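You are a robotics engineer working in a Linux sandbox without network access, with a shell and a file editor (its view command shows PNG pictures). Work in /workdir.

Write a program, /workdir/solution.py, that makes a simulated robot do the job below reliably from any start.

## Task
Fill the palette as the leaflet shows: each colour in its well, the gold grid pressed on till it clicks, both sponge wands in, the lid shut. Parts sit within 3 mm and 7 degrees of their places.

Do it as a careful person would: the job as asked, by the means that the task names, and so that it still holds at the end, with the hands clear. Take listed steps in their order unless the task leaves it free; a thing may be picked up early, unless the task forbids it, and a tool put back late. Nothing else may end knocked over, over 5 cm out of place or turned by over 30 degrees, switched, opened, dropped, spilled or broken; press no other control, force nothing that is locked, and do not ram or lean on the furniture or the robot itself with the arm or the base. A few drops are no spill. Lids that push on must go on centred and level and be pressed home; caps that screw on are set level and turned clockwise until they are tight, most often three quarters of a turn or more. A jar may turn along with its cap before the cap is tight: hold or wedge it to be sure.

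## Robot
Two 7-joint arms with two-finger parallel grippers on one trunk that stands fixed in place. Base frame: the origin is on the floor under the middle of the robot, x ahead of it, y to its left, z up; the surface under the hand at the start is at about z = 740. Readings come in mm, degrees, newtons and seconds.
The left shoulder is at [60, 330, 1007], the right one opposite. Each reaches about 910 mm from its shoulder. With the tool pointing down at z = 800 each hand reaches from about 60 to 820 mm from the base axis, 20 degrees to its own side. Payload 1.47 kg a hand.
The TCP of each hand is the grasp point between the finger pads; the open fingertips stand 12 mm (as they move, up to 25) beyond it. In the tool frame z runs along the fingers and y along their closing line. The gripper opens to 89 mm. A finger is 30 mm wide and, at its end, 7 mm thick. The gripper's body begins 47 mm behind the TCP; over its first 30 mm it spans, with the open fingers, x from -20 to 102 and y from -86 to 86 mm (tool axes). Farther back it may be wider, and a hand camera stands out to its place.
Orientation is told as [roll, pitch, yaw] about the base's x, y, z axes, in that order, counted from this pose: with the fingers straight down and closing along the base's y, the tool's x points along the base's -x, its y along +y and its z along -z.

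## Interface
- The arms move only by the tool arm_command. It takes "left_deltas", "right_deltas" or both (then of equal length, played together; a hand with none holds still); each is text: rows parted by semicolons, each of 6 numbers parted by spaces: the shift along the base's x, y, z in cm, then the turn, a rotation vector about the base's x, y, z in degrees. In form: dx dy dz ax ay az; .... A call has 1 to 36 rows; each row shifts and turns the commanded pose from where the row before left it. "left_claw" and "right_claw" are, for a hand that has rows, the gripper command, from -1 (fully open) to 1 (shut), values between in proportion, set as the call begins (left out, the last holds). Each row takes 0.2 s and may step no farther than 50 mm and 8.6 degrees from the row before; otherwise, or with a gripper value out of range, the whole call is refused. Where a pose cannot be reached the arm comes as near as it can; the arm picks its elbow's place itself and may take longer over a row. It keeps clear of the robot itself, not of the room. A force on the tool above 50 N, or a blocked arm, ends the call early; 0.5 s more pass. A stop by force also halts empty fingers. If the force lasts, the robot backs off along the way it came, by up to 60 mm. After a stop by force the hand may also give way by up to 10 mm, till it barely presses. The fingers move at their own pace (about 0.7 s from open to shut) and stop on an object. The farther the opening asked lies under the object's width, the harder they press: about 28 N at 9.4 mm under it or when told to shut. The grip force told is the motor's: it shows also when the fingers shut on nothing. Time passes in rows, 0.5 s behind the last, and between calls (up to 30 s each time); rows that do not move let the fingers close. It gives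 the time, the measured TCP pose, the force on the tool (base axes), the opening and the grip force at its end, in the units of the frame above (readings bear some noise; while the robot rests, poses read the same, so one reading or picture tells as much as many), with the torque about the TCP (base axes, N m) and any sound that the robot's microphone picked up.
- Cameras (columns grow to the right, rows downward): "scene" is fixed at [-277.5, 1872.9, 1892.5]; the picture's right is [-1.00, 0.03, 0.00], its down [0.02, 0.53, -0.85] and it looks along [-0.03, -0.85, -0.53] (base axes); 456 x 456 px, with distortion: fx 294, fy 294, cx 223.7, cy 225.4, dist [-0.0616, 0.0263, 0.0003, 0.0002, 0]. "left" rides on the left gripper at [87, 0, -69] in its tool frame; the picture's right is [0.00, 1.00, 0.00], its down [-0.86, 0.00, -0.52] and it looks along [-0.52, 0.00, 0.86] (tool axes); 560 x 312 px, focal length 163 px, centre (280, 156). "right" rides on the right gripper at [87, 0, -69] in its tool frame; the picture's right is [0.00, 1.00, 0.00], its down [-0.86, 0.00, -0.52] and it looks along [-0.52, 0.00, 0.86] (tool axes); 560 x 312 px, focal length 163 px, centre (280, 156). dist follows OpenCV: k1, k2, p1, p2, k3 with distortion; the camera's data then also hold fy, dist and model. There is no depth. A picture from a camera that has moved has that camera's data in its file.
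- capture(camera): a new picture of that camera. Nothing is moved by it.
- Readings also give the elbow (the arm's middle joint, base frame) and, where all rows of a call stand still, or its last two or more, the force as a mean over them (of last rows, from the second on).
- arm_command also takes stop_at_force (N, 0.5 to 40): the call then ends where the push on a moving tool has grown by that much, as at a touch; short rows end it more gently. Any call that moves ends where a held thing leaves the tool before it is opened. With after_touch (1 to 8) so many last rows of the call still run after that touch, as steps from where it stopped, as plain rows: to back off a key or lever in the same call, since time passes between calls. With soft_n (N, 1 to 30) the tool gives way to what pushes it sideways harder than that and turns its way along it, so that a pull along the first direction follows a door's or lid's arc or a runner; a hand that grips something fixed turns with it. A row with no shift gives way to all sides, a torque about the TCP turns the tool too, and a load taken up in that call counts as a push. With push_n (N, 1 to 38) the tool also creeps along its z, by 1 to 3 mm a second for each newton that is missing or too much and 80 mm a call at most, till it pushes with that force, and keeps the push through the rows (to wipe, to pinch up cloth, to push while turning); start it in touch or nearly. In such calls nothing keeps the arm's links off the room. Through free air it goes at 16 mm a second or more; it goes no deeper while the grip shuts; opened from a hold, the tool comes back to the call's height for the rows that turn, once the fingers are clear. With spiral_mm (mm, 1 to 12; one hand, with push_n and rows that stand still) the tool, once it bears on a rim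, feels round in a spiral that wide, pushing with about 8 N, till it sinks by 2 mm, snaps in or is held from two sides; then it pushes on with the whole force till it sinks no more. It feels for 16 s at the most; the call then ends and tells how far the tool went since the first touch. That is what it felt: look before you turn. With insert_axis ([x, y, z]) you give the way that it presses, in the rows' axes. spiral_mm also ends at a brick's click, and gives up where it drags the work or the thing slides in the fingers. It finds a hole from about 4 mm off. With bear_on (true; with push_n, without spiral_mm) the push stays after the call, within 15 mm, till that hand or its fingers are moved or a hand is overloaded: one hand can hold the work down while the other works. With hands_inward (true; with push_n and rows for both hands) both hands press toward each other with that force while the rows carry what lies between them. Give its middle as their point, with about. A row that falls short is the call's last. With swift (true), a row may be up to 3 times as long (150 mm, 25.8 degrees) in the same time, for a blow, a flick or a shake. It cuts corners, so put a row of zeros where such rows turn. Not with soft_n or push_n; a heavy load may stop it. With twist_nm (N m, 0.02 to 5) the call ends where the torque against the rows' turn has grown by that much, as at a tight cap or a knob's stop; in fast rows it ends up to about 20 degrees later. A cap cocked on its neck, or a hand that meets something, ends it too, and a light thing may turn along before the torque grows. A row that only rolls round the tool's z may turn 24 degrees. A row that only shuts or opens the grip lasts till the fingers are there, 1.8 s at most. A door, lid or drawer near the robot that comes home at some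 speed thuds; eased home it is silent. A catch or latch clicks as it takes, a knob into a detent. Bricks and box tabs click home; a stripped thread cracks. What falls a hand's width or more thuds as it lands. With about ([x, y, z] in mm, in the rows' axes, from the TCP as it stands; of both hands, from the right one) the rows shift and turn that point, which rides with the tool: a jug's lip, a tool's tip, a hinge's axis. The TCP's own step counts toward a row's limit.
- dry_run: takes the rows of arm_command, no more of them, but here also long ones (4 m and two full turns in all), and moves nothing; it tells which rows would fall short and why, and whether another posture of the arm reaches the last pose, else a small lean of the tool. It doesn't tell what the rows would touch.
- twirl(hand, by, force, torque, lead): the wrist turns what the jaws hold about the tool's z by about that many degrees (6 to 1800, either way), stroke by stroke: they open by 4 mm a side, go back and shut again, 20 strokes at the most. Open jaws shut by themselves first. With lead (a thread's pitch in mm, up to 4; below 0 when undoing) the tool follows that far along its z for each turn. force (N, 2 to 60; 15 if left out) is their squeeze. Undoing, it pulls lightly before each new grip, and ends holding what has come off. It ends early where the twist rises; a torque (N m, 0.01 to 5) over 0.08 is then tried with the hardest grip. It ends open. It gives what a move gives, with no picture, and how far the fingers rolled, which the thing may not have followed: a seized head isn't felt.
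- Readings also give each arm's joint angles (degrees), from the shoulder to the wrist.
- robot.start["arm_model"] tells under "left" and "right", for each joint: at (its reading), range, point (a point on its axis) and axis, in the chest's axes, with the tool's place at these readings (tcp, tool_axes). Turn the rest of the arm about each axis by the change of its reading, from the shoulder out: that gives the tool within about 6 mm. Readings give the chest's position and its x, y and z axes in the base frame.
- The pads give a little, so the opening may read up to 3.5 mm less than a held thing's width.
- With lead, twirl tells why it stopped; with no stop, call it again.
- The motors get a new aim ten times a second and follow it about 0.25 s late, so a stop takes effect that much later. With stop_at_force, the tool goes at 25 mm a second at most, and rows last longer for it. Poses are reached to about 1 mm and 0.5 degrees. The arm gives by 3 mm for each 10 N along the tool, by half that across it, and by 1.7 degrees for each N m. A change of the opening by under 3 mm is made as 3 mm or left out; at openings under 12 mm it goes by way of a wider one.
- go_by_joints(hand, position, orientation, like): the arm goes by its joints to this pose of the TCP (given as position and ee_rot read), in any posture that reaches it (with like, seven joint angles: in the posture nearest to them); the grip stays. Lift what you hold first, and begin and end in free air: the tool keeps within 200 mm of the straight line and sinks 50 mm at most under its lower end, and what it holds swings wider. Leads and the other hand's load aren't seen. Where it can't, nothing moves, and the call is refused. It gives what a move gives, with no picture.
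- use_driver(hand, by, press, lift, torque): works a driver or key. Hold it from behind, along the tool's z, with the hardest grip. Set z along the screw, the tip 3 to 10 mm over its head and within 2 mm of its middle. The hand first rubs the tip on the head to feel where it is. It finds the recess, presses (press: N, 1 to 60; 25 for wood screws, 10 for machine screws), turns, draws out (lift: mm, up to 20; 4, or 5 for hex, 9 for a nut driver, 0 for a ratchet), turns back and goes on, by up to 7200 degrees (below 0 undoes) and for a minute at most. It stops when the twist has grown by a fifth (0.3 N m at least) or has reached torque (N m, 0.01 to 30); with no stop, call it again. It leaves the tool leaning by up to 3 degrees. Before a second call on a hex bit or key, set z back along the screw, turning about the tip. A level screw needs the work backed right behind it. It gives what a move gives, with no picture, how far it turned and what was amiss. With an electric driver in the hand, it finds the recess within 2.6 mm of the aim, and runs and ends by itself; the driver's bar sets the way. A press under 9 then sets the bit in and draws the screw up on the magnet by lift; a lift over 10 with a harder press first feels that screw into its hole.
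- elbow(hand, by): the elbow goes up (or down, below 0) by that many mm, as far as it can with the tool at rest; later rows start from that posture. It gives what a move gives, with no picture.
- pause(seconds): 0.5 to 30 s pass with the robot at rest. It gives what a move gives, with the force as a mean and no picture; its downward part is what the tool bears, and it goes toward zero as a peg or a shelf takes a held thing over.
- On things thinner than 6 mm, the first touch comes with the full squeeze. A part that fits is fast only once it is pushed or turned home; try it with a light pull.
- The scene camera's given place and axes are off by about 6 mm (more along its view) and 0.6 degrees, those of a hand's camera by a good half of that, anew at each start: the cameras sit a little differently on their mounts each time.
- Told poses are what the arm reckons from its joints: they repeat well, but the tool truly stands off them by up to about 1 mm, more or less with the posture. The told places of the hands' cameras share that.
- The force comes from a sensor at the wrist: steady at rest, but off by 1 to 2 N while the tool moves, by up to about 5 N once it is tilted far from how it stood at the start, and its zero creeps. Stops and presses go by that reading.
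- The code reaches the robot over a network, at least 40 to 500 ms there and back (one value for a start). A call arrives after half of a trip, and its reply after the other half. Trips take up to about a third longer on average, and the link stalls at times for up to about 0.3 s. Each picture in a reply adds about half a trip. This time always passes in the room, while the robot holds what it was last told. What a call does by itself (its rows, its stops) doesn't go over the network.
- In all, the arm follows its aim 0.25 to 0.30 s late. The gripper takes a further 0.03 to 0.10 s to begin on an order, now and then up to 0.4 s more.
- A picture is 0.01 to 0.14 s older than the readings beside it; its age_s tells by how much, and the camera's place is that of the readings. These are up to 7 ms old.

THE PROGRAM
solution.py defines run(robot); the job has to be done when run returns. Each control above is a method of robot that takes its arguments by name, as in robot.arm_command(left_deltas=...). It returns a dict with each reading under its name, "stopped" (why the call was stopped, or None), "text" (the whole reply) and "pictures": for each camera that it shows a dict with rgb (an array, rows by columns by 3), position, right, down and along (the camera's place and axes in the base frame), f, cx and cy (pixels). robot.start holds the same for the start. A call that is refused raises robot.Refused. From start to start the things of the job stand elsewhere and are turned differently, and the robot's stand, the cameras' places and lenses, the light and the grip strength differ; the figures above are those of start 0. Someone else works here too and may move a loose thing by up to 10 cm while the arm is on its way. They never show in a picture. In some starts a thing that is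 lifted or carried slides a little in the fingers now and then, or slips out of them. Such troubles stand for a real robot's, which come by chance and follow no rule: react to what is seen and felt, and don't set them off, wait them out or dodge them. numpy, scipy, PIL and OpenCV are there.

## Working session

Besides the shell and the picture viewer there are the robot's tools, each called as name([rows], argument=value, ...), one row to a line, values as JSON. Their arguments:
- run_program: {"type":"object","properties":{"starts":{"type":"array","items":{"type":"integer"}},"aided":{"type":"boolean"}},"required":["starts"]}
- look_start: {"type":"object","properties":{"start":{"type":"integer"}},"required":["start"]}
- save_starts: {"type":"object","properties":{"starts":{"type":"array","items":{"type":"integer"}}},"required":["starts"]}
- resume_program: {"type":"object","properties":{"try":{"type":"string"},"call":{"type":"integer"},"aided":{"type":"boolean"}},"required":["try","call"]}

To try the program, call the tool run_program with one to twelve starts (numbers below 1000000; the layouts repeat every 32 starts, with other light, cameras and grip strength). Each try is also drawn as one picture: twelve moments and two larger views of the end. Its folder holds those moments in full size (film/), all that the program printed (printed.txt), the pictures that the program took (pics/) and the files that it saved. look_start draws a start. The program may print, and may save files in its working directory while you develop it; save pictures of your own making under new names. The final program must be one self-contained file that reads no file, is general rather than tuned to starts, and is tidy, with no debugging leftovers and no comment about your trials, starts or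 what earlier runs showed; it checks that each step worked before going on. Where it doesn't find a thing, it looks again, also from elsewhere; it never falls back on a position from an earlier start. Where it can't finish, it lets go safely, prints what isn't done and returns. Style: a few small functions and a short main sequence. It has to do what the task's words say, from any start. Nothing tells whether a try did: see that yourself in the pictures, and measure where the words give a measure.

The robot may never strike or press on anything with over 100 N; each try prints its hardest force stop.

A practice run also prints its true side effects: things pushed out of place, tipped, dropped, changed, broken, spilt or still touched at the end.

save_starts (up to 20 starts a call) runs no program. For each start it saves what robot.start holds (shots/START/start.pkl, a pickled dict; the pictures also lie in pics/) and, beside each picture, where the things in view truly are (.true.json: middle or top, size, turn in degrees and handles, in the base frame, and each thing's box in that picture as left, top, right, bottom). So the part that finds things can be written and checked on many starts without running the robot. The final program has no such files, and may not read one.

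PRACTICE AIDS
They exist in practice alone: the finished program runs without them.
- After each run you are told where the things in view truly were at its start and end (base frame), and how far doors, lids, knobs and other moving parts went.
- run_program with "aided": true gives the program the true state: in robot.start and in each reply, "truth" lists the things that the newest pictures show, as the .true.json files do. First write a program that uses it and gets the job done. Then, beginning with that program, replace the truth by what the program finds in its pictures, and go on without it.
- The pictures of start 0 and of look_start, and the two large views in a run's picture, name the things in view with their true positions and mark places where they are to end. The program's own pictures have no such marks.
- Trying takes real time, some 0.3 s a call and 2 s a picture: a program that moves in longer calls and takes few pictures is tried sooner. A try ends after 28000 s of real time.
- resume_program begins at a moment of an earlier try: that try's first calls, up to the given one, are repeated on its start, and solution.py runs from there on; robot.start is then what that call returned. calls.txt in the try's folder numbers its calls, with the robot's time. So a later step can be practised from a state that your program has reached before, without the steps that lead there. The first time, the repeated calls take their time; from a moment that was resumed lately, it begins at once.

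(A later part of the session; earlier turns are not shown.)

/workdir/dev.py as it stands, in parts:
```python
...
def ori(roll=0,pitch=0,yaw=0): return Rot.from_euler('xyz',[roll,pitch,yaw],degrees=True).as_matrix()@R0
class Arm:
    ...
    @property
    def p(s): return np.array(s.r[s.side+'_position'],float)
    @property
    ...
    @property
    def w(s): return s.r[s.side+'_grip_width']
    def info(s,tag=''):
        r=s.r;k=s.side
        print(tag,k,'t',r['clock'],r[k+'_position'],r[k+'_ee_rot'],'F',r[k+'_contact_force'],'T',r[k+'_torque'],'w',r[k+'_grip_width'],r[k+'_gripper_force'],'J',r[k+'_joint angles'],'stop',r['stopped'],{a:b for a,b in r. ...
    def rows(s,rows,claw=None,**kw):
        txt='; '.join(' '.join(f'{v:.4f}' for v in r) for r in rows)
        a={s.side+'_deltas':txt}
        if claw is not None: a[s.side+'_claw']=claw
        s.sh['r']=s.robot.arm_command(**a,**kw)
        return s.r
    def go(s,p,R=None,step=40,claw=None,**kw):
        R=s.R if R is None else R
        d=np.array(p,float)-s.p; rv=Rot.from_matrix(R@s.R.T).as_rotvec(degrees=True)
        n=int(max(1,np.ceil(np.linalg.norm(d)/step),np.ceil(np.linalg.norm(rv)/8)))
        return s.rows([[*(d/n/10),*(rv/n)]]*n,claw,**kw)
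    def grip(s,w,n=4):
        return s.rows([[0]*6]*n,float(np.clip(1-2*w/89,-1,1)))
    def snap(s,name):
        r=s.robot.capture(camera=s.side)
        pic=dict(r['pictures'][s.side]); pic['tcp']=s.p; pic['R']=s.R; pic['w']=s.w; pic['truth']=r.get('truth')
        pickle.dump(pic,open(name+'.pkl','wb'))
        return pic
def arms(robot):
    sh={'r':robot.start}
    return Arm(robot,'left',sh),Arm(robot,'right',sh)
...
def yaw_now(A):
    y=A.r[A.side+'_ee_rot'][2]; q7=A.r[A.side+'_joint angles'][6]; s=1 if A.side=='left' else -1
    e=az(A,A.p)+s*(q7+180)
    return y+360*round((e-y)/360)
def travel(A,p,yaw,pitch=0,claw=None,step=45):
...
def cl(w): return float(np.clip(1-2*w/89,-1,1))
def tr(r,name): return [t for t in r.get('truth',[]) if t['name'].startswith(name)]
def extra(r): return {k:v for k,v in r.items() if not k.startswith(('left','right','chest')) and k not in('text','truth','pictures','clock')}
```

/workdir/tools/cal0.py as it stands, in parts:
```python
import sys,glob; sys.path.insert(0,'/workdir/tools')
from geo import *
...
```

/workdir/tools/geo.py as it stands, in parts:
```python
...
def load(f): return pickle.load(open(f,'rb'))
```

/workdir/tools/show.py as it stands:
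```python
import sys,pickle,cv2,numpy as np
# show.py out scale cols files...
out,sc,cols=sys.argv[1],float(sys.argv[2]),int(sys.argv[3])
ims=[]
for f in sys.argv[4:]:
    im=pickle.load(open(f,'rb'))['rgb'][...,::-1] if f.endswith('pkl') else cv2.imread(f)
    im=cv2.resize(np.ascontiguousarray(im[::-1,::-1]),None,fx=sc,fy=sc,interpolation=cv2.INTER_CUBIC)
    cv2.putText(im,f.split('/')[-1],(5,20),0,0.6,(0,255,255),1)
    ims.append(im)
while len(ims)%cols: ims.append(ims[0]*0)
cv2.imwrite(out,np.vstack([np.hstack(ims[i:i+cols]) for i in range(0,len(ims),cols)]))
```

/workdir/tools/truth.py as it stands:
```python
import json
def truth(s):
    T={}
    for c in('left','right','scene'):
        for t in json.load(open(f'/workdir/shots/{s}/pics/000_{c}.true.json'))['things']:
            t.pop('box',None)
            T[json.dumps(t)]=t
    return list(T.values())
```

View /workdir/view/a.png

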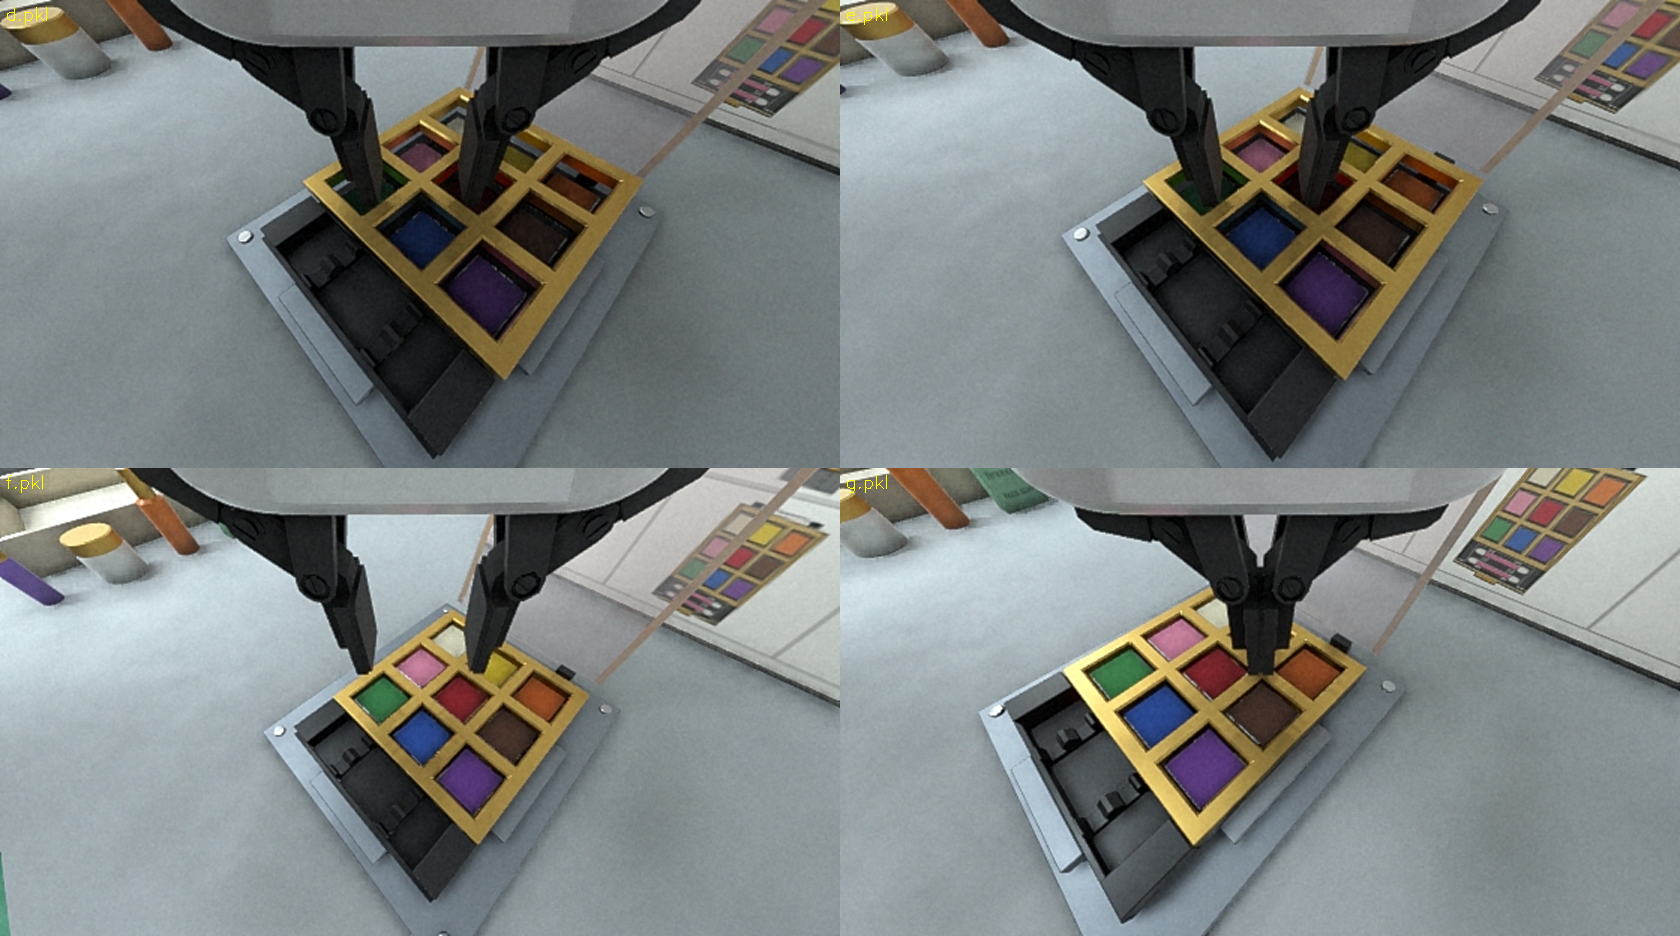

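```bash
cd /workdir; cat > solution.py <<'E'
import sys,time,os; sys.path.insert(0,'/workdir')
from dev import *
def run(robot):
    L,R=arms(robot)
    L.sh['r']=robot.pause(seconds=0.5)
    L.go(L.p+[-60,0,60]); travel(L,[400,250,950],20)
    O=np.array([586.5,-120.2,0])
    lean=Rot.from_euler('y',-20,degrees=True).as_matrix()@ori(0,0,-90)
    u=-lean[:,2]; n=np.array([u[2],0,-u[0]])
    for k,(c,sx) in enumerate((([531,-314,755],-70),([494,-336,755],-84.3))):
        c=np.array(c,float)
        travel(R,[*R.p[:2],850],yaw_now(R))
        travel(R,c+[0,0,70],-59,claw=cl(24))
        R.go(c+[0,0,25.3-2.5],ori(0,0,-59),step=20); R.info('at'); R.snap(f'a{k}')
        R.grip(0); R.info('grip')
        R.go(R.p+[0,0,50],ori(0,0,-59)); print(tr(R.snap(f'b{k}'),'sponge'))
        t=O+[sx,0,754.5]+u*22.7
        R.go(t+[0,0,40],lean)
        R.go(t+[0,0,12],lean); R.info(); print(tr(R.snap(f'c{k}'),'sponge'))
        R.rows([[0,0,-.15,0,0,0]]*8,stop_at_force=2.5); R.info('down'); print(t,tr(R.snap(f'd{k}'),'sponge'))
        R.grip(10); R.info('open')
        R.go(R.p+u*30); print(tr(R.snap(f'e{k}'),'sponge'))
    piv=O+[65.5,0,762]
    def edge(a): a=np.radians(a); return piv+165*np.array([-np.cos(a),0,np.sin(a)])
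    def lid(nm):
        p=R.snap(nm); print(nm,[t['now'] for t in p['truth'] if 'lid' in t['name']],R.F,extra(R.r))
    R.go([O[0]-70,O[1],980],lean,claw=cl(24)); R.go(edge(112)+[0,0,60],lean); R.info(); lid('l0')
    R.go(edge(112)-n*5+u*(25.4-12),lean,step=10); R.info(); lid('l1')
    for a in (100,90,80,75): R.go(edge(a)-n*10+u*(25.4-12),lean,step=8); lid(f'm{a}')
    for a in (65,55): R.go(edge(a)+n*10+u*(25.4-12),lean,step=8); lid(f'm{a}')
    R.go(edge(55)+n*20+u*(24-12),lean,step=4,claw=cl(45))
    for a,d in ((45,12),(35,12),(25,11),(15,9),(10,7),(5,5),(2,3),(0,0)): R.go(edge(a)+n*21+u*(24-d),lean,step=5); lid(f'm{a}')
    R.go(R.p+[-8,0,0],lean,step=2); lid('n')
    R.go(R.p+[0,0,40],lean); R.go(O+[-80,0,810],ori(),claw=1);R.go(O+[-80,0,797],ori())
    R.rows([[0,0,-.15,0,0,0]]*10,stop_at_force=3); R.info('touch')
    for i in range(6):
        R.rows([[0,0,-.2,0,0,0]]); print(R.p,R.F,extra(R.r))
    R.go(R.p+[0,0,50]); lid('z')
E
```

```text
(no output)
```

resume_program(try="011_start1", call=220, aided=true)

```text
start 1: the program crashed; ended at 365 s after 19 calls; force stops 0; side effects: none; picture: runs/012_start1/film.png
truly, at the start (base frame, mm): cream colour pan middle [493.0, 14.0, 744.0], turned -87.0 degrees; yellow colour pan middle [645.0, -290.0, 744.0], turned 35.0 degrees; orange colour pan middle [628.0, -402.0, 744.0], turned -3.0 degrees; pink colour pan middle [409.0, 33.0, 744.0], turned -93.0 degrees; red colour pan middle [384.0, -47.0, 744.0], turned 28.0 degrees; brown colour pan middle [440.0, 133.0, 744.0], turned -131.0 degrees; green colour pan middle [392.0, -366.0, 744.0], turned -16.0 degrees; blue colour pan middle [543.0, 153.0, 744.0], turned 144.0 degrees; purple colour pan middle [416.0, -171.0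, 744.0], turned 66.0 degrees; sponge wand middle [494.0, -336.0, 755.0], turned -149.0 degrees; sponge wand middle [531.0, -314.0, 755.0], turned -149.0 degrees; gold grid middle [687.0, 107.0, 744.0], turned 90.0 degrees; serum bottle middle [526.0, 250.0, 778.0], turned -84.0 degrees; balm stick middle [396.0, 250.0, 771.0], turned -84.0 degrees; cream jar middle [461.0, 250.0, 760.0], turned -84.0 degrees; palette lid middle [681.0, -120.0, 839.0], turned to 112.0 degrees (shut 0.0, open 112.0)
truly, at the end (base frame, mm): cream colour pan middle [624.0, -82.0, 752.0], turned -90.0 degrees; yellow colour pan middle [624.0, -120.0, 752.0], turned 90.0 degrees; orange colour pan middle [624.0, -159.0, 752.0], turned 90.0 degrees; pink colour pan middle [587.0, -82.0, 752.0], turned -90.0 degrees; red colour pan middle [587.0, -120.0, 752.0], turned 90.0 degrees; brown colour pan middle [587.0, -158.0, 752.0], turned -90.0 degrees; green colour pan middle [548.0, -82.0, 752.0], turned 90.0 degrees; blue colour pan middle [548.0, -121.0, 752.0], turned -180.0 degrees; purple colour pan middle [548.0, -159.0, 752.0], turned 90.0 degrees; sponge wand middle [494.0, -336.0, 755.0], turned -149.0 degrees; sponge wand middle [516.0, -122.0, 754.0], turned 180.0 degrees; gold grid middle [587.0, -120.0, 756.0], turned 90.0 degrees; palette case middle [573.0, -120.0, 754.0], turned -90.0 degrees; balm stick middle [396.0, 250.0, 771.0], turned -84.0 degrees; palette lid middle [682.0, -121.0, 839.0], turned to 112.0 degrees (shut 0.0, open 112.0); cream jar middle [461.0, 250.0, 760.0], turned -84.0 degrees
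truly, parts that move: palette lid turns from 0 (shut) to 112 (open) degrees: 112 at the start, 112 to 112 on the way, 112 at the end
 90, 'foot_top_z': [750.0, 760.0]}, {'name': 'sponge wand', 'centre': [531.0, -314.0, 805.0], 'size': [8.0, 8.0, 87.0], 'yaw': -149.0, 'tilt': 90, 'foot_top_z': [800.0, 810.0]}]
 right t 357.2 [509.5, -120.2, 787.7] [20.1, 0.1, -90.3] F [0.8, 0.6, 0.7] T [-0.06, 0.16, 0.0] w 5.6 26.6 J [20.1, 16.3, 3.1, 135.7, -42.7, 12.7, -26.1] stop None {}
[{'name': 'sponge wand', 'centre': [494.0, -336.0, 755.0], 'size': [8.0, 8.0, 87.0], 'yaw': -149.0, 'tilt': 90, 'foot_top_z': [750.0, 760.0]}, {'name': 'sponge wand', 'centre': [516.0, -122.0, 766.0], 'size': [8.0, 8.0, 87.0], 'yaw': 1.0, 'tilt': 90, 'foot_top_z': [762.0, 771.0]}]
down right t 360.0 [509.5, -121.2, 780.4] [20.0, 0.1, -90.4] F [0.6, 0.3, 0.6] T [-0.04, 0.13, 0.01] w 5.6 27.0 J [20.7, 17.4, 2.1, 135.5, -44.3, 11.8, -24.7] stop stopped in row 7 (right hand): the force on the tool changed by as much as was asked; the commanded pose now lies on the row's line, as far along as the tool got {}
[ 508.73614275 -120.2         775.83102249] [{'name': 'sponge wand', 'centre': [517.0, -122.0, 759.0], 'size': [8.0, 8.0, 87.0], 'yaw': 1.0, 'tilt': 90, 'foot_top_z': [755.0, 764.0]}]
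open right t 362.5 [509.4, -120.1, 780.7] [20.0, 0.1, -90.4] F [0.6, 0.5, 0.7] T [-0.06, 0.12, 0.0] w 9.9 0.1 J [20.8, 17.5, 2.1, 135.4, -44.3, 11.9, -24.6] stop None {}
[{'name': 'sponge wand', 'centre': [494.0, -336.0, 755.0], 'size': [8.0, 8.0, 87.0], 'yaw': -149.0, 'tilt': 90, 'foot_top_z': [750.0, 760.0]}, {'name': 'sponge wand', 'centre': [516.0, -122.0, 754.0], 'size': [8.0, 8.0, 87.0], 'yaw': 180.0, 'tilt': 90, 'foot_top_z': [749.0, 759.0]}]
Traceback (most recent call last):
  File "solution.py", line 12, in run
    travel(R,[*R.p[:2],850],yaw_now(R))
    ~~~~~~^^^^^^^^^^^^^^^^^^^^^^^^^^^^^
  File "/workdir/dev.py", line 89, in travel
    for i in range(0,n,36): A.rows(rows[i:i+36],claw)
                            ~~~~~~^^^^^^^^^^^^^^^^^^^
  File "/workdir/dev.py", line 25, in rows
    s.sh['r']=s.robot.arm_command(**a,**kw)
              ~~~~~~~~~~~~~~~~~~~^^^^^^^^^^
Refused: row 1 steps farther than a row can; nothing moved
```

```bash
cd /workdir; python - <<'E'
s=open('solution.py').read()
a=s.index("    for k,(c,sx)"); b=s.index("    piv=")
s=s[:a]+'''    for k,(c,sx) in enumerate((([531,-314,755],-70),([494,-336,755],-84.3))):
        c=np.array(c,float)
        travel(R,[*R.p[:2],850],yaw_now(R))
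        travel(R,c+[0,0,70],-59,claw=cl(24))
        R.go(c+[0,0,25.3-2],ori(0,0,-59),step=20)
        R.grip(0)
        R.go(R.p+[0,0,50],ori(0,0,-59))
        t=O+[sx,0,754.5+23.3]
        R.go(t+[0,0,40],ori(0,0,-90))
        R.go(t+[0,0,12],ori(0,0,-90)); R.info(); R.snap(f'c{k}')
        R.rows([[0,0,-.15,0,0,0]]*8,stop_at_force=2.5); R.info('down'); print(t,tr(R.snap(f'd{k}'),'sponge'))
        R.grip(10); R.info('open')
        R.go(R.p+[0,0,30]); print(tr(R.snap(f'e{k}'),'sponge'))
'''+s[b:]
open('solution.py','w').write(s)
E
```

```text
(no output)
```

resume_program(try="011_start1", call=220, aided=true)

```text
start 1: the program ran to its end; ended at 446 s after 77 calls; force stops 0; side effects: none; picture: runs/013_start1/film.png
truly, at the start (base frame, mm): cream colour pan middle [493.0, 14.0, 744.0], turned -87.0 degrees; yellow colour pan middle [645.0, -290.0, 744.0], turned 35.0 degrees; orange colour pan middle [628.0, -402.0, 744.0], turned -3.0 degrees; pink colour pan middle [409.0, 33.0, 744.0], turned -93.0 degrees; red colour pan middle [384.0, -47.0, 744.0], turned 28.0 degrees; brown colour pan middle [440.0, 133.0, 744.0], turned -131.0 degrees; green colour pan middle [392.0, -366.0, 744.0], turned -16.0 degrees; blue colour pan middle [543.0, 153.0, 744.0], turned 144.0 degrees; purple colour pan middle [416.0, -171.0, 744.0], turned 66.0 degrees; sponge wand middle [494.0, -336.0, 755.0], turned -149.0 degrees; sponge wand middle [531.0, -314.0, 755.0], turned -149.0 degrees; gold grid middle [687.0, 107.0, 744.0], turned 90.0 degrees; serum bottle middle [526.0, 250.0, 778.0], turned -84.0 degrees; balm stick middle [396.0, 250.0, 771.0], turned -84.0 degrees; cream jar middle [461.0, 250.0, 760.0], turned -84.0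 degrees; palette lid middle [681.0, -120.0, 839.0], turned to 112.0 degrees (shut 0.0, open 112.0)
truly, at the end (base frame, mm): cream colour pan middle [624.0, -82.0, 752.0], turned -90.0 degrees; orange colour pan middle [624.0, -158.0, 752.0], turned 90.0 degrees; pink colour pan middle [587.0, -82.0, 752.0], turned -90.0 degrees; red colour pan middle [587.0, -120.0, 752.0], turned 90.0 degrees; brown colour pan middle [587.0, -158.0, 752.0], turned -90.0 degrees; green colour pan middle [548.0, -82.0, 752.0], turned 90.0 degrees; blue colour pan middle [548.0, -120.0, 752.0], turned 180.0 degrees; purple colour pan middle [548.0, -159.0, 752.0], turned 89.0 degrees; sponge wand middle [501.0, -119.0, 754.0], turned 180.0 degrees; sponge wand middle [516.0, -120.0, 754.0], turned 180.0 degrees; gold grid middle [587.0, -120.0, 756.0], turned 90.0 degrees; palette lid middle [569.0, -120.0, 762.0], turned to -0.0 degrees (shut 0.0, open 112.0); palette case middle [573.0, -120.0, 754.0], turned -90.0 degrees; balm stick middle [396.0, 250.0, 771.0], turned -84.0 degrees; cream jar middle [461.0, 250.0, 760.0], turned -84.0 degrees; serum bottle middle [526.0, 250.0, 778.0], turned -84.0 degrees
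truly, parts that move: palette lid turns from 0 (shut) to 112 (open) degrees: 112 at the start, -0 to 112 on the way, -0 at the end
755.0], 'size': [8.0, 8.0, 87.0], 'yaw': 180.0, 'tilt': 90, 'foot_top_z': [750.0, 760.0]}, {'name': 'sponge wand', 'centre': [516.0, -120.0, 754.0], 'size': [8.0, 8.0, 87.0], 'yaw': 180.0, 'tilt': 90, 'foot_top_z': [749.0, 760.0]}]
open right t 380.9 [502.3, -119.2, 778.2] [0.0, -0.1, -90.0] F [0.0, -0.1, 3.1] T [-0.01, 0.03, 0.01] w 9.7 0.1 J [9.7, 22.0, 15.9, 123.8, -10.2, 35.5, -57.2] stop None {}
[{'name': 'sponge wand', 'centre': [501.0, -119.0, 754.0], 'size': [8.0, 8.0, 87.0], 'yaw': 180.0, 'tilt': 90, 'foot_top_z': [750.0, 759.0]}, {'name': 'sponge wand', 'centre': [516.0, -121.0, 754.0], 'size': [8.0, 8.0, 87.0], 'yaw': 180.0, 'tilt': 90, 'foot_top_z': [749.0, 760.0]}]
 right t 386.8 [714.1, -120.2, 974.1] [19.7, 0.3, -90.0] F [0.4, 0.5, 0.4] T [-0.06, 0.09, 0.0] w 23.9 0.0 J [8.6, 30.0, 14.3, 82.1, -17.5, 51.0, -61.1] stop None {}
l0 [112.0] [0.4 0.5 0.4] {'stopped': None}
 right t 389.4 [705.1, -120.1, 926.9] [20.5, -0.2, -90.0] F [0.6, 0.5, 0.7] T [-0.05, 0.12, 0.0] w 23.9 0.0 J [9.1, 30.1, 13.1, 89.9, -19.9, 42.8, -58.2] stop None {}
l1 [112.0] [0.6 0.5 0.7] {'stopped': None}
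m100 [99.3] [0.5 0.4 0.4] {'stopped': None}
m90 [89.4] [0.6 0.6 0.7] {'stopped': None}
m80 [79.8] [0.4 0.3 0.5] {'stopped': None}
m75 [75.1] [0.6 0.3 0.3] {'stopped': None}
m65 [71.8] [0.6 0.7 0.6] {'stopped': None}
m55 [55.0] [0.5 0.6 0.6] {'stopped': None}
m45 [45.7] [0.2 0.3 1. ] {'stopped': None}
m35 [35.7] [0.4 0.1 0.4] {'stopped': None}
m25 [26.1] [-0.2  0.3  0.7] {'stopped': None}
m15 [17.0] [0.2 0.5 0.6] {'stopped': None}
m10 [11.8] [-0.2  0.5  0.4] {'stopped': None}
m5 [7.0] [0.2 0.2 0.2] {'stopped': None}
m2 [4.6] [-0.7  0.6  0.4] {'stopped': None}
m0 [2.6] [-0.1 -0.1  0.5] {'stopped': None}
n [-0.0] [0.7 0.3 0.9] {'stopped': None, 'heard': 'click'}
touch right t 436.6 [506.4, -120.0, 788.0] [-0.4, 0.1, -0.2] F [0.2, 0.0, 0.9] T [-0.02, 0.06, 0.01] w 0.0 22.2 J [-4.4, 23.7, 30.2, 122.2, -19.3, 38.9, -140.8] stop stopped in row 9 (right hand): the force on the tool changed by as much as was asked; the commanded pose now lies on the row's line, as far along as the tool got {}
[ 506.5 -119.9  787.9] [-1.3 -0.8  4.6] {'stopped': None}
[ 506.5 -119.9  787.8] [-3.5 -1.8  9.1] {'stopped': None}
[ 506.5 -119.8  787.8] [-5.4 -2.9 13.7] {'stopped': None}
[ 506.5 -119.8  787.7] [-7.3 -3.9 17.7] {'stopped': None}
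[ 506.5 -119.7  787.6] [-9.4 -4.7 22.1] {'stopped': None}
[ 506.5 -119.6  787.6] [-11.2  -6.   26.6] {'stopped': None}
z [-0.0] [ 0.1  0.4 -0.2] {'stopped': None}
```

```bash
cd /workdir; head -8 runs/013_start1/printed.txt | cut -c1-200; python tools/show.py view/a.png 1 3 runs/013_start1/{c0,d0,e0,c1,d1,e1,l1,m75,m35,m5,n,z}.pkl
```

```text
 right t 356.2 [516.0, -120.4, 789.5] [-0.2, -0.3, -90.1] F [0.2, 0.3, 0.1] T [-0.04, 0.03, 0.02] w 5.2 26.4 J [9.5, 22.3, 15.6, 120.6, -9.8, 38.5, -58.2] stop None {}
down right t 359.2 [516.5, -120.2, 782.0] [-0.2, -0.3, -90.1] F [0.3, 0.4, 0.1] T [-0.05, 0.04, 0.02] w 5.2 26.3 J [9.7, 23.3, 15.3, 120.6, -10.2, 37.5, -57.9] stop stopped in row 7 (right hand): the 
[ 516.5 -120.2  777.8] [{'name': 'sponge wand', 'centre': [494.0, -336.0, 755.0], 'size': [8.0, 8.0, 87.0], 'yaw': -149.0, 'tilt': 90, 'foot_top_z': [750.0, 760.0]}, {'name': 'sponge wand', 'centre': 
open right t 361.7 [516.8, -119.8, 783.9] [-0.1, -0.2, -90.0] F [-0.9, 0.0, 2.8] T [0.02, 0.04, 0.04] w 9.9 0.0 J [9.6, 23.1, 15.4, 120.6, -10.1, 37.6, -58.1] stop None {}
[{'name': 'sponge wand', 'centre': [494.0, -336.0, 755.0], 'size': [8.0, 8.0, 87.0], 'yaw': -149.0, 'tilt': 90, 'foot_top_z': [750.0, 760.0]}, {'name': 'sponge wand', 'centre': [516.0, -120.0, 754.0],
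 right t 375.2 [502.2, -119.3, 789.4] [-0.1, -0.1, -90.0] F [0.3, 0.4, -0.3] T [-0.06, 0.04, 0.01] w 5.6 27.4 J [9.4, 20.5, 16.3, 123.7, -9.5, 37.1, -57.7] stop None {}
down right t 378.4 [502.1, -119.3, 778.0] [-0.1, -0.1, -90.0] F [-0.4, 0.0, 2.0] T [-0.05, 0.06, 0.02] w 5.6 27.0 J [9.7, 22.0, 15.8, 123.8, -10.2, 35.5, -57.2] stop None {}
[ 502.2 -120.2  777.8] [{'name': 'sponge wand', 'centre': [501.0, -119.0, 755.0], 'size': [8.0, 8.0, 87.0], 'yaw': 180.0, 'tilt': 90, 'foot_top_z': [750.0, 760.0]}, {'name': 'sponge wand', 'centre': [
```

View /workdir/view/a.png

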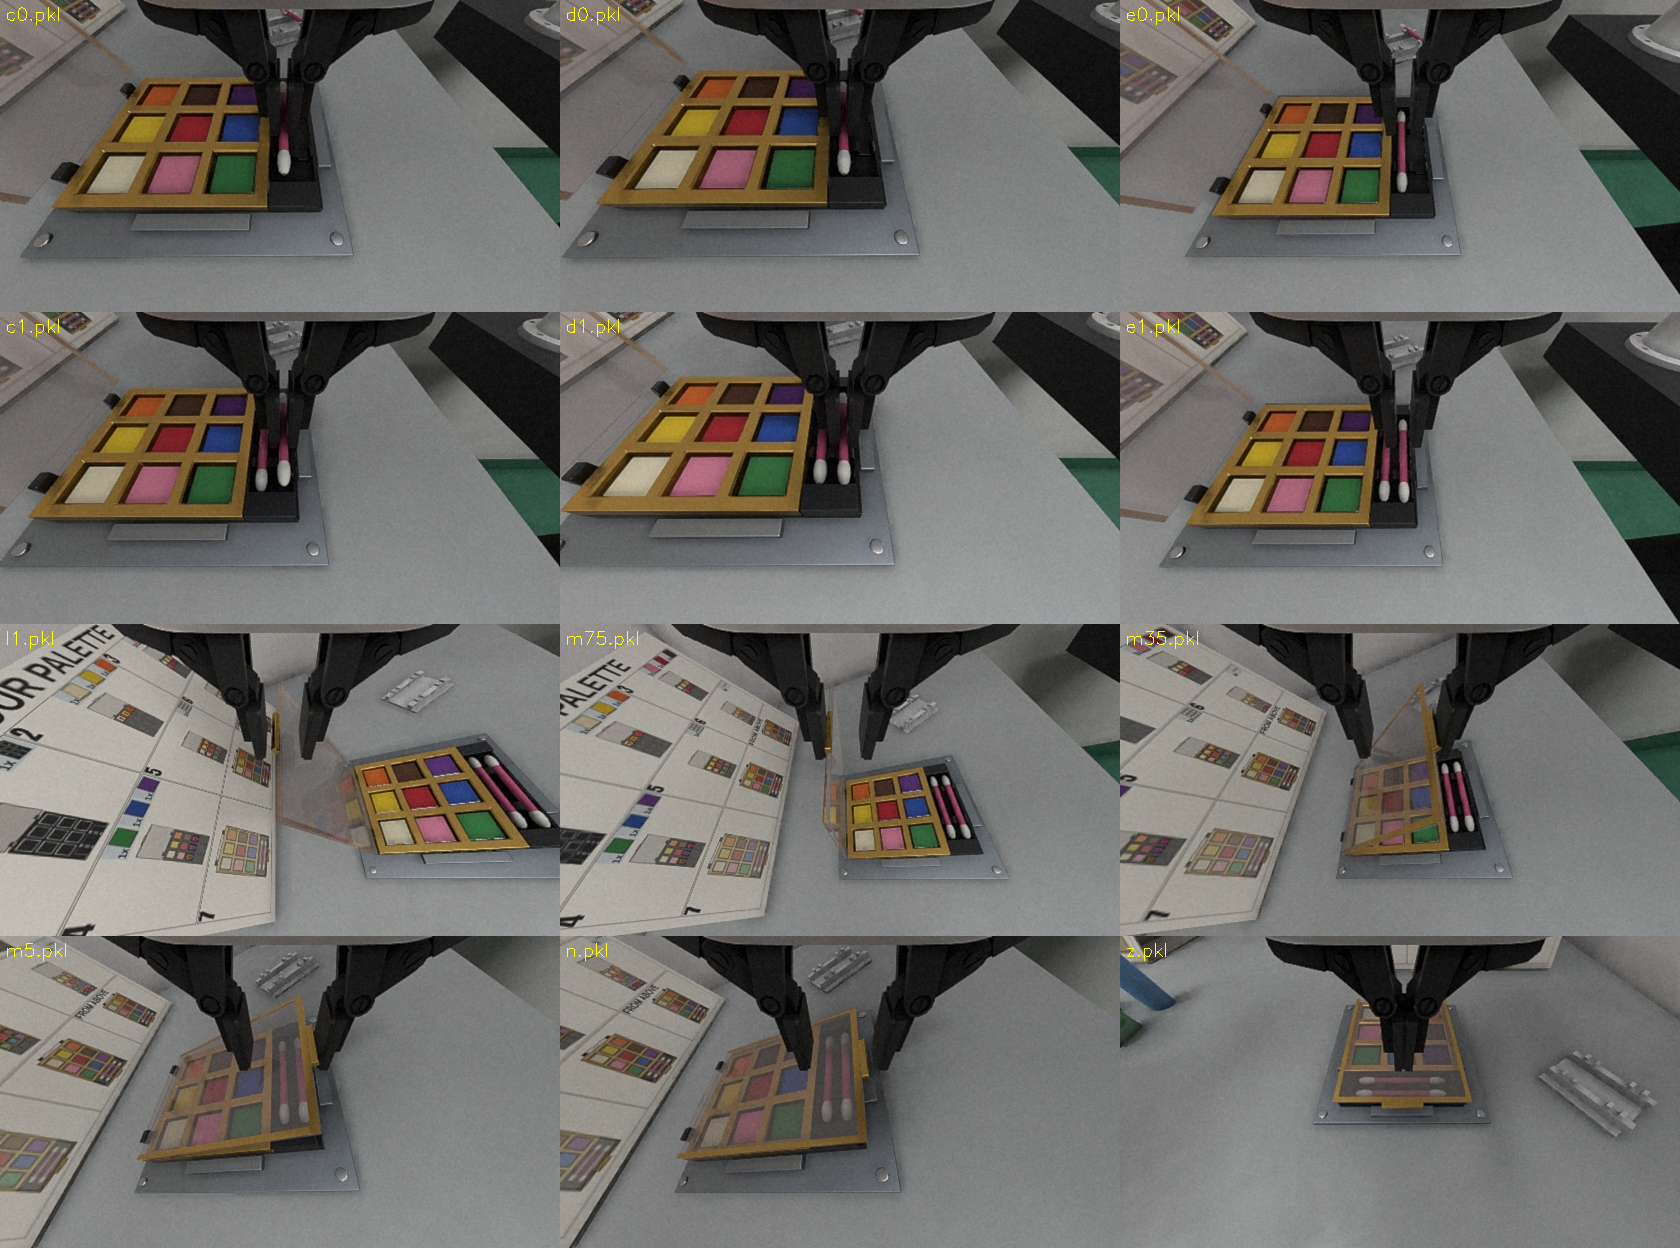

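```bash
cd /workdir; mkdir -p src; cat > src/p1_base.py <<'E'
"""Fills an eye shadow palette: nine colour pans, the gold grid, two sponge wands, then the lid.

Lengths are in mm and angles in degrees. A pose of a hand is (x, y, z, yaw, lean about x,
lean about y); a place of a thing is (x, y, z of its top, yaw).
"""
import itertools

import cv2
import numpy as np
from scipy.ndimage import map_coordinates
from scipy.optimize import least_squares, linear_sum_assignment
from scipy.spatial.transform import Rotation

DOWN = np.diag([-1.0, 1.0, -1.0])
SHOULDERS = {"left": np.array([60.0, 330.0, 1007.0]), "right": np.array([60.0, -330.0, 1007.0])}
TABLE = 740.0
CASE_TOP = TABLE + 12
PAN_HEIGHT = 8.0
PITCH = 38.0


class Trouble(Exception):
    """A step went wrong; the message says what."""


def turn(*vector):
    return Rotation.from_rotvec(vector, degrees=True).as_matrix()


def wrap(angle, period=360.0):
    return (angle + period / 2) % period - period / 2


def at(place, x=0.0, y=0.0, z=0.0):
    """The point that lies at x, y, z in the axes of a place."""
    return place[:3] + turn(0, 0, place[3]) @ (x, y, z)


def make_pose(point, yaw, lean=(0.0, 0.0)):
    return np.array([*point[:3], yaw, *lean[:2]], float)


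def axes_of(pose):
    """The tool's axes at one pose or at many."""
    pose = np.asarray(pose)
    lean = Rotation.from_rotvec(pose[..., [4, 5, 3]] * (1, 1, 0), degrees=True)
    yaw = Rotation.from_rotvec(pose[..., 3:] [..., [1, 2, 0]] * (0, 0, 1), degrees=True)
    return (lean * yaw).as_matrix() @ DOWN


def tip_of(opening):
    """How far the fingertips stand beyond the TCP."""
    return np.interp(opening, (0, 8, 28, 36, 45, 60, 89), (24.7, 25.2, 25.4, 24.8, 24.0, 21.4, 12.9))


def hand_blocks(opening):
    """The hand as blocks (x from, to, y from, to, z from, to) in the tool's axes."""
    half, tip = opening / 2, tip_of(opening)
    finger = [(-15, 15, half, half + 8, tip - 12, tip), (-15, 15, half, half + 13, tip - 38, tip - 12),
              (-13, 13, half, half + 30, tip - 56, tip - 36)]
    mirrored = [(a, b, -d, -c, e, f) for a, b, c, d, e, f in finger]
    body = [(-13, 13, -half - 47, half + 47, -85, tip - 56), (-25, 25, -53, 53, -85, -47),
            (-37, 37, -53, 53, -135, -85), (-55, -35, -17, 17, -120, -80), (20, 108, -17, 17, -100, -64),
            (-41, 41, -24, 24, -290, -135), (-24, 24, -41, 41, -290, -135)]
    return np.array(finger + mirrored + body, float)


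class View:
    """A picture of a hand's camera, with the geometry to measure in it."""

    def __init__(self, picture, tcp, tool, opening, mount=np.zeros(6)):
        self.rgb = np.asarray(picture["rgb"], np.float32)
        self.told = np.array(picture["position"], float)
        self.told_axes = np.array([picture["right"], picture["down"], picture["along"]], float).T
        self.focal, self.middle = picture["f"], np.array([picture["cx"], picture["cy"]]) - 0.5
        self.tcp, self.tool, self.opening = tcp, tool, opening
        self.set_mount(mount)
        self.free = self.beside_hand()

    def set_mount(self, mount):
        """Corrects the camera's told place by a shift and a turn in its own axes."""
        self.eye = self.told + self.told_axes @ mount[:3]
        self.axes = self.told_axes @ turn(*mount[3:])

    def project(self, points):
        local = (points - self.eye) @ self.axes
        return self.middle + self.focal * local[..., :2] / np.maximum(local[..., 2:], 1e-3)

    def lift(self, pixels, height):
        """Where the rays through pixels meet a level plane."""
        flat = (np.asarray(pixels, float) - self.middle) / self.focal
        rays = np.concatenate([flat, np.ones_like(flat[..., :1])], -1) @ self.axes.T
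        return self.eye + rays * (height - self.eye[2]) / np.minimum(rays[..., 2:], -1e-3)

    def beside_hand(self):
        """1 in the pixels that the hand does not hide, else 0."""
        free = np.ones(self.rgb.shape[:2], np.uint8)
        for block in hand_blocks(self.opening)[:8]:
            corners = np.array(list(itertools.product(*block.reshape(3, 2))))
            pixels = self.project(self.tcp + corners @ self.tool.T)
            cv2.fillConvexPoly(free, cv2.convexHull(pixels.round().astype(np.int32)), 0)
        return free
E
cat > tools/dv.py <<'E'
import sys,pickle,glob,os; sys.path[:0]=['/workdir','/workdir/tools']
import numpy as np,cv2
def build():
    s='\n\n'.join(open(f).read().rstrip('\n')+'\n' for f in sorted(glob.glob('/workdir/src/p*.py')))
    open('/workdir/core.py','w').write(s)
build()
from core import *
from truth import truth
def pkl_view(f,mount=np.zeros(6)):
    p=pickle.load(open(f,'rb')); v=View(p,p['tcp'],p['R'],p['w'],np.array(mount,float)); v.truth=p.get('truth'); return v
def start_views(s):
    d=pickle.load(open(f'/workdir/shots/{s}/start.pkl','rb'))
    return [View(d['pictures'][h],np.array(d[h+'_position']),Rotation.from_euler('xyz',d[h+'_ee_rot'],degrees=True).as_matrix()@DOWN,d[h+'_grip_width']) for h in('left','right')]
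def sheet(out,ims,cols,sc=1,labels=None):
    h=max(i.shape[0] for i in ims);w=max(i.shape[1] for i in ims);o=[]
    for k,i in enumerate(ims):
        i=np.clip(i,0,255).astype(np.uint8)
        if i.ndim==2:i=np.dstack([i]*3)
        b=np.zeros((h,w,3),np.uint8);b[:i.shape[0],:i.shape[1]]=i
        b=cv2.resize(b,None,fx=sc,fy=sc,interpolation=cv2.INTER_CUBIC if sc>=1 else cv2.INTER_AREA)
        if labels: cv2.putText(b,str(labels[k]),(3,14),0,.5,(255,255,0),1)
        o.append(b)
    while len(o)%cols:o.append(o[0]*0)
    cv2.imwrite(out,np.vstack([np.hstack(o[i:i+cols]) for i in range(0,len(o),cols)])[...,::-1])
def case_true(s):
    for t in truth(s%32):
        c=t['centre']
        if t['name']=='palette case': return np.array([c[0]+13.5,c[1]])
    for t in truth(s%32):
        c=t['centre']
        if t['name']=='palette lid': return np.array([c[0]-109+13.5,c[1]])
        if t['name']=='balm stick': return np.array([c[0]+176+13.5,c[1]-370])
E
cat > /tmp/t.py <<'E'
import sys; sys.path.insert(0,'/workdir/tools')
from dv import *
ims=[]
for f,m in (('006_start6/r04',[-1.12,-1.22,3.44,-.31,-.04,-.01]),('006_start6/l04',[-.22,4.73,-2.43,.13,-.28,.16]),('009_start1/g0',[0]*6),('013_start1/e0',[0]*6)):
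    v=pkl_view(f'runs/{f}.pkl',m); im=cv2.resize(v.rgb,None,fx=1.5,fy=1.5).astype(np.uint8)
    c,_=cv2.findContours(cv2.resize(1-v.free,None,fx=1.5,fy=1.5),cv2.RETR_LIST,cv2.CHAIN_APPROX_NONE); cv2.drawContours(im,c,-1,(0,255,0),1)
    ims.append(im[::-1,::-1])
sheet('view/a.png',ims,2)
E
python /tmp/t.py
```

```text
(no output)
```

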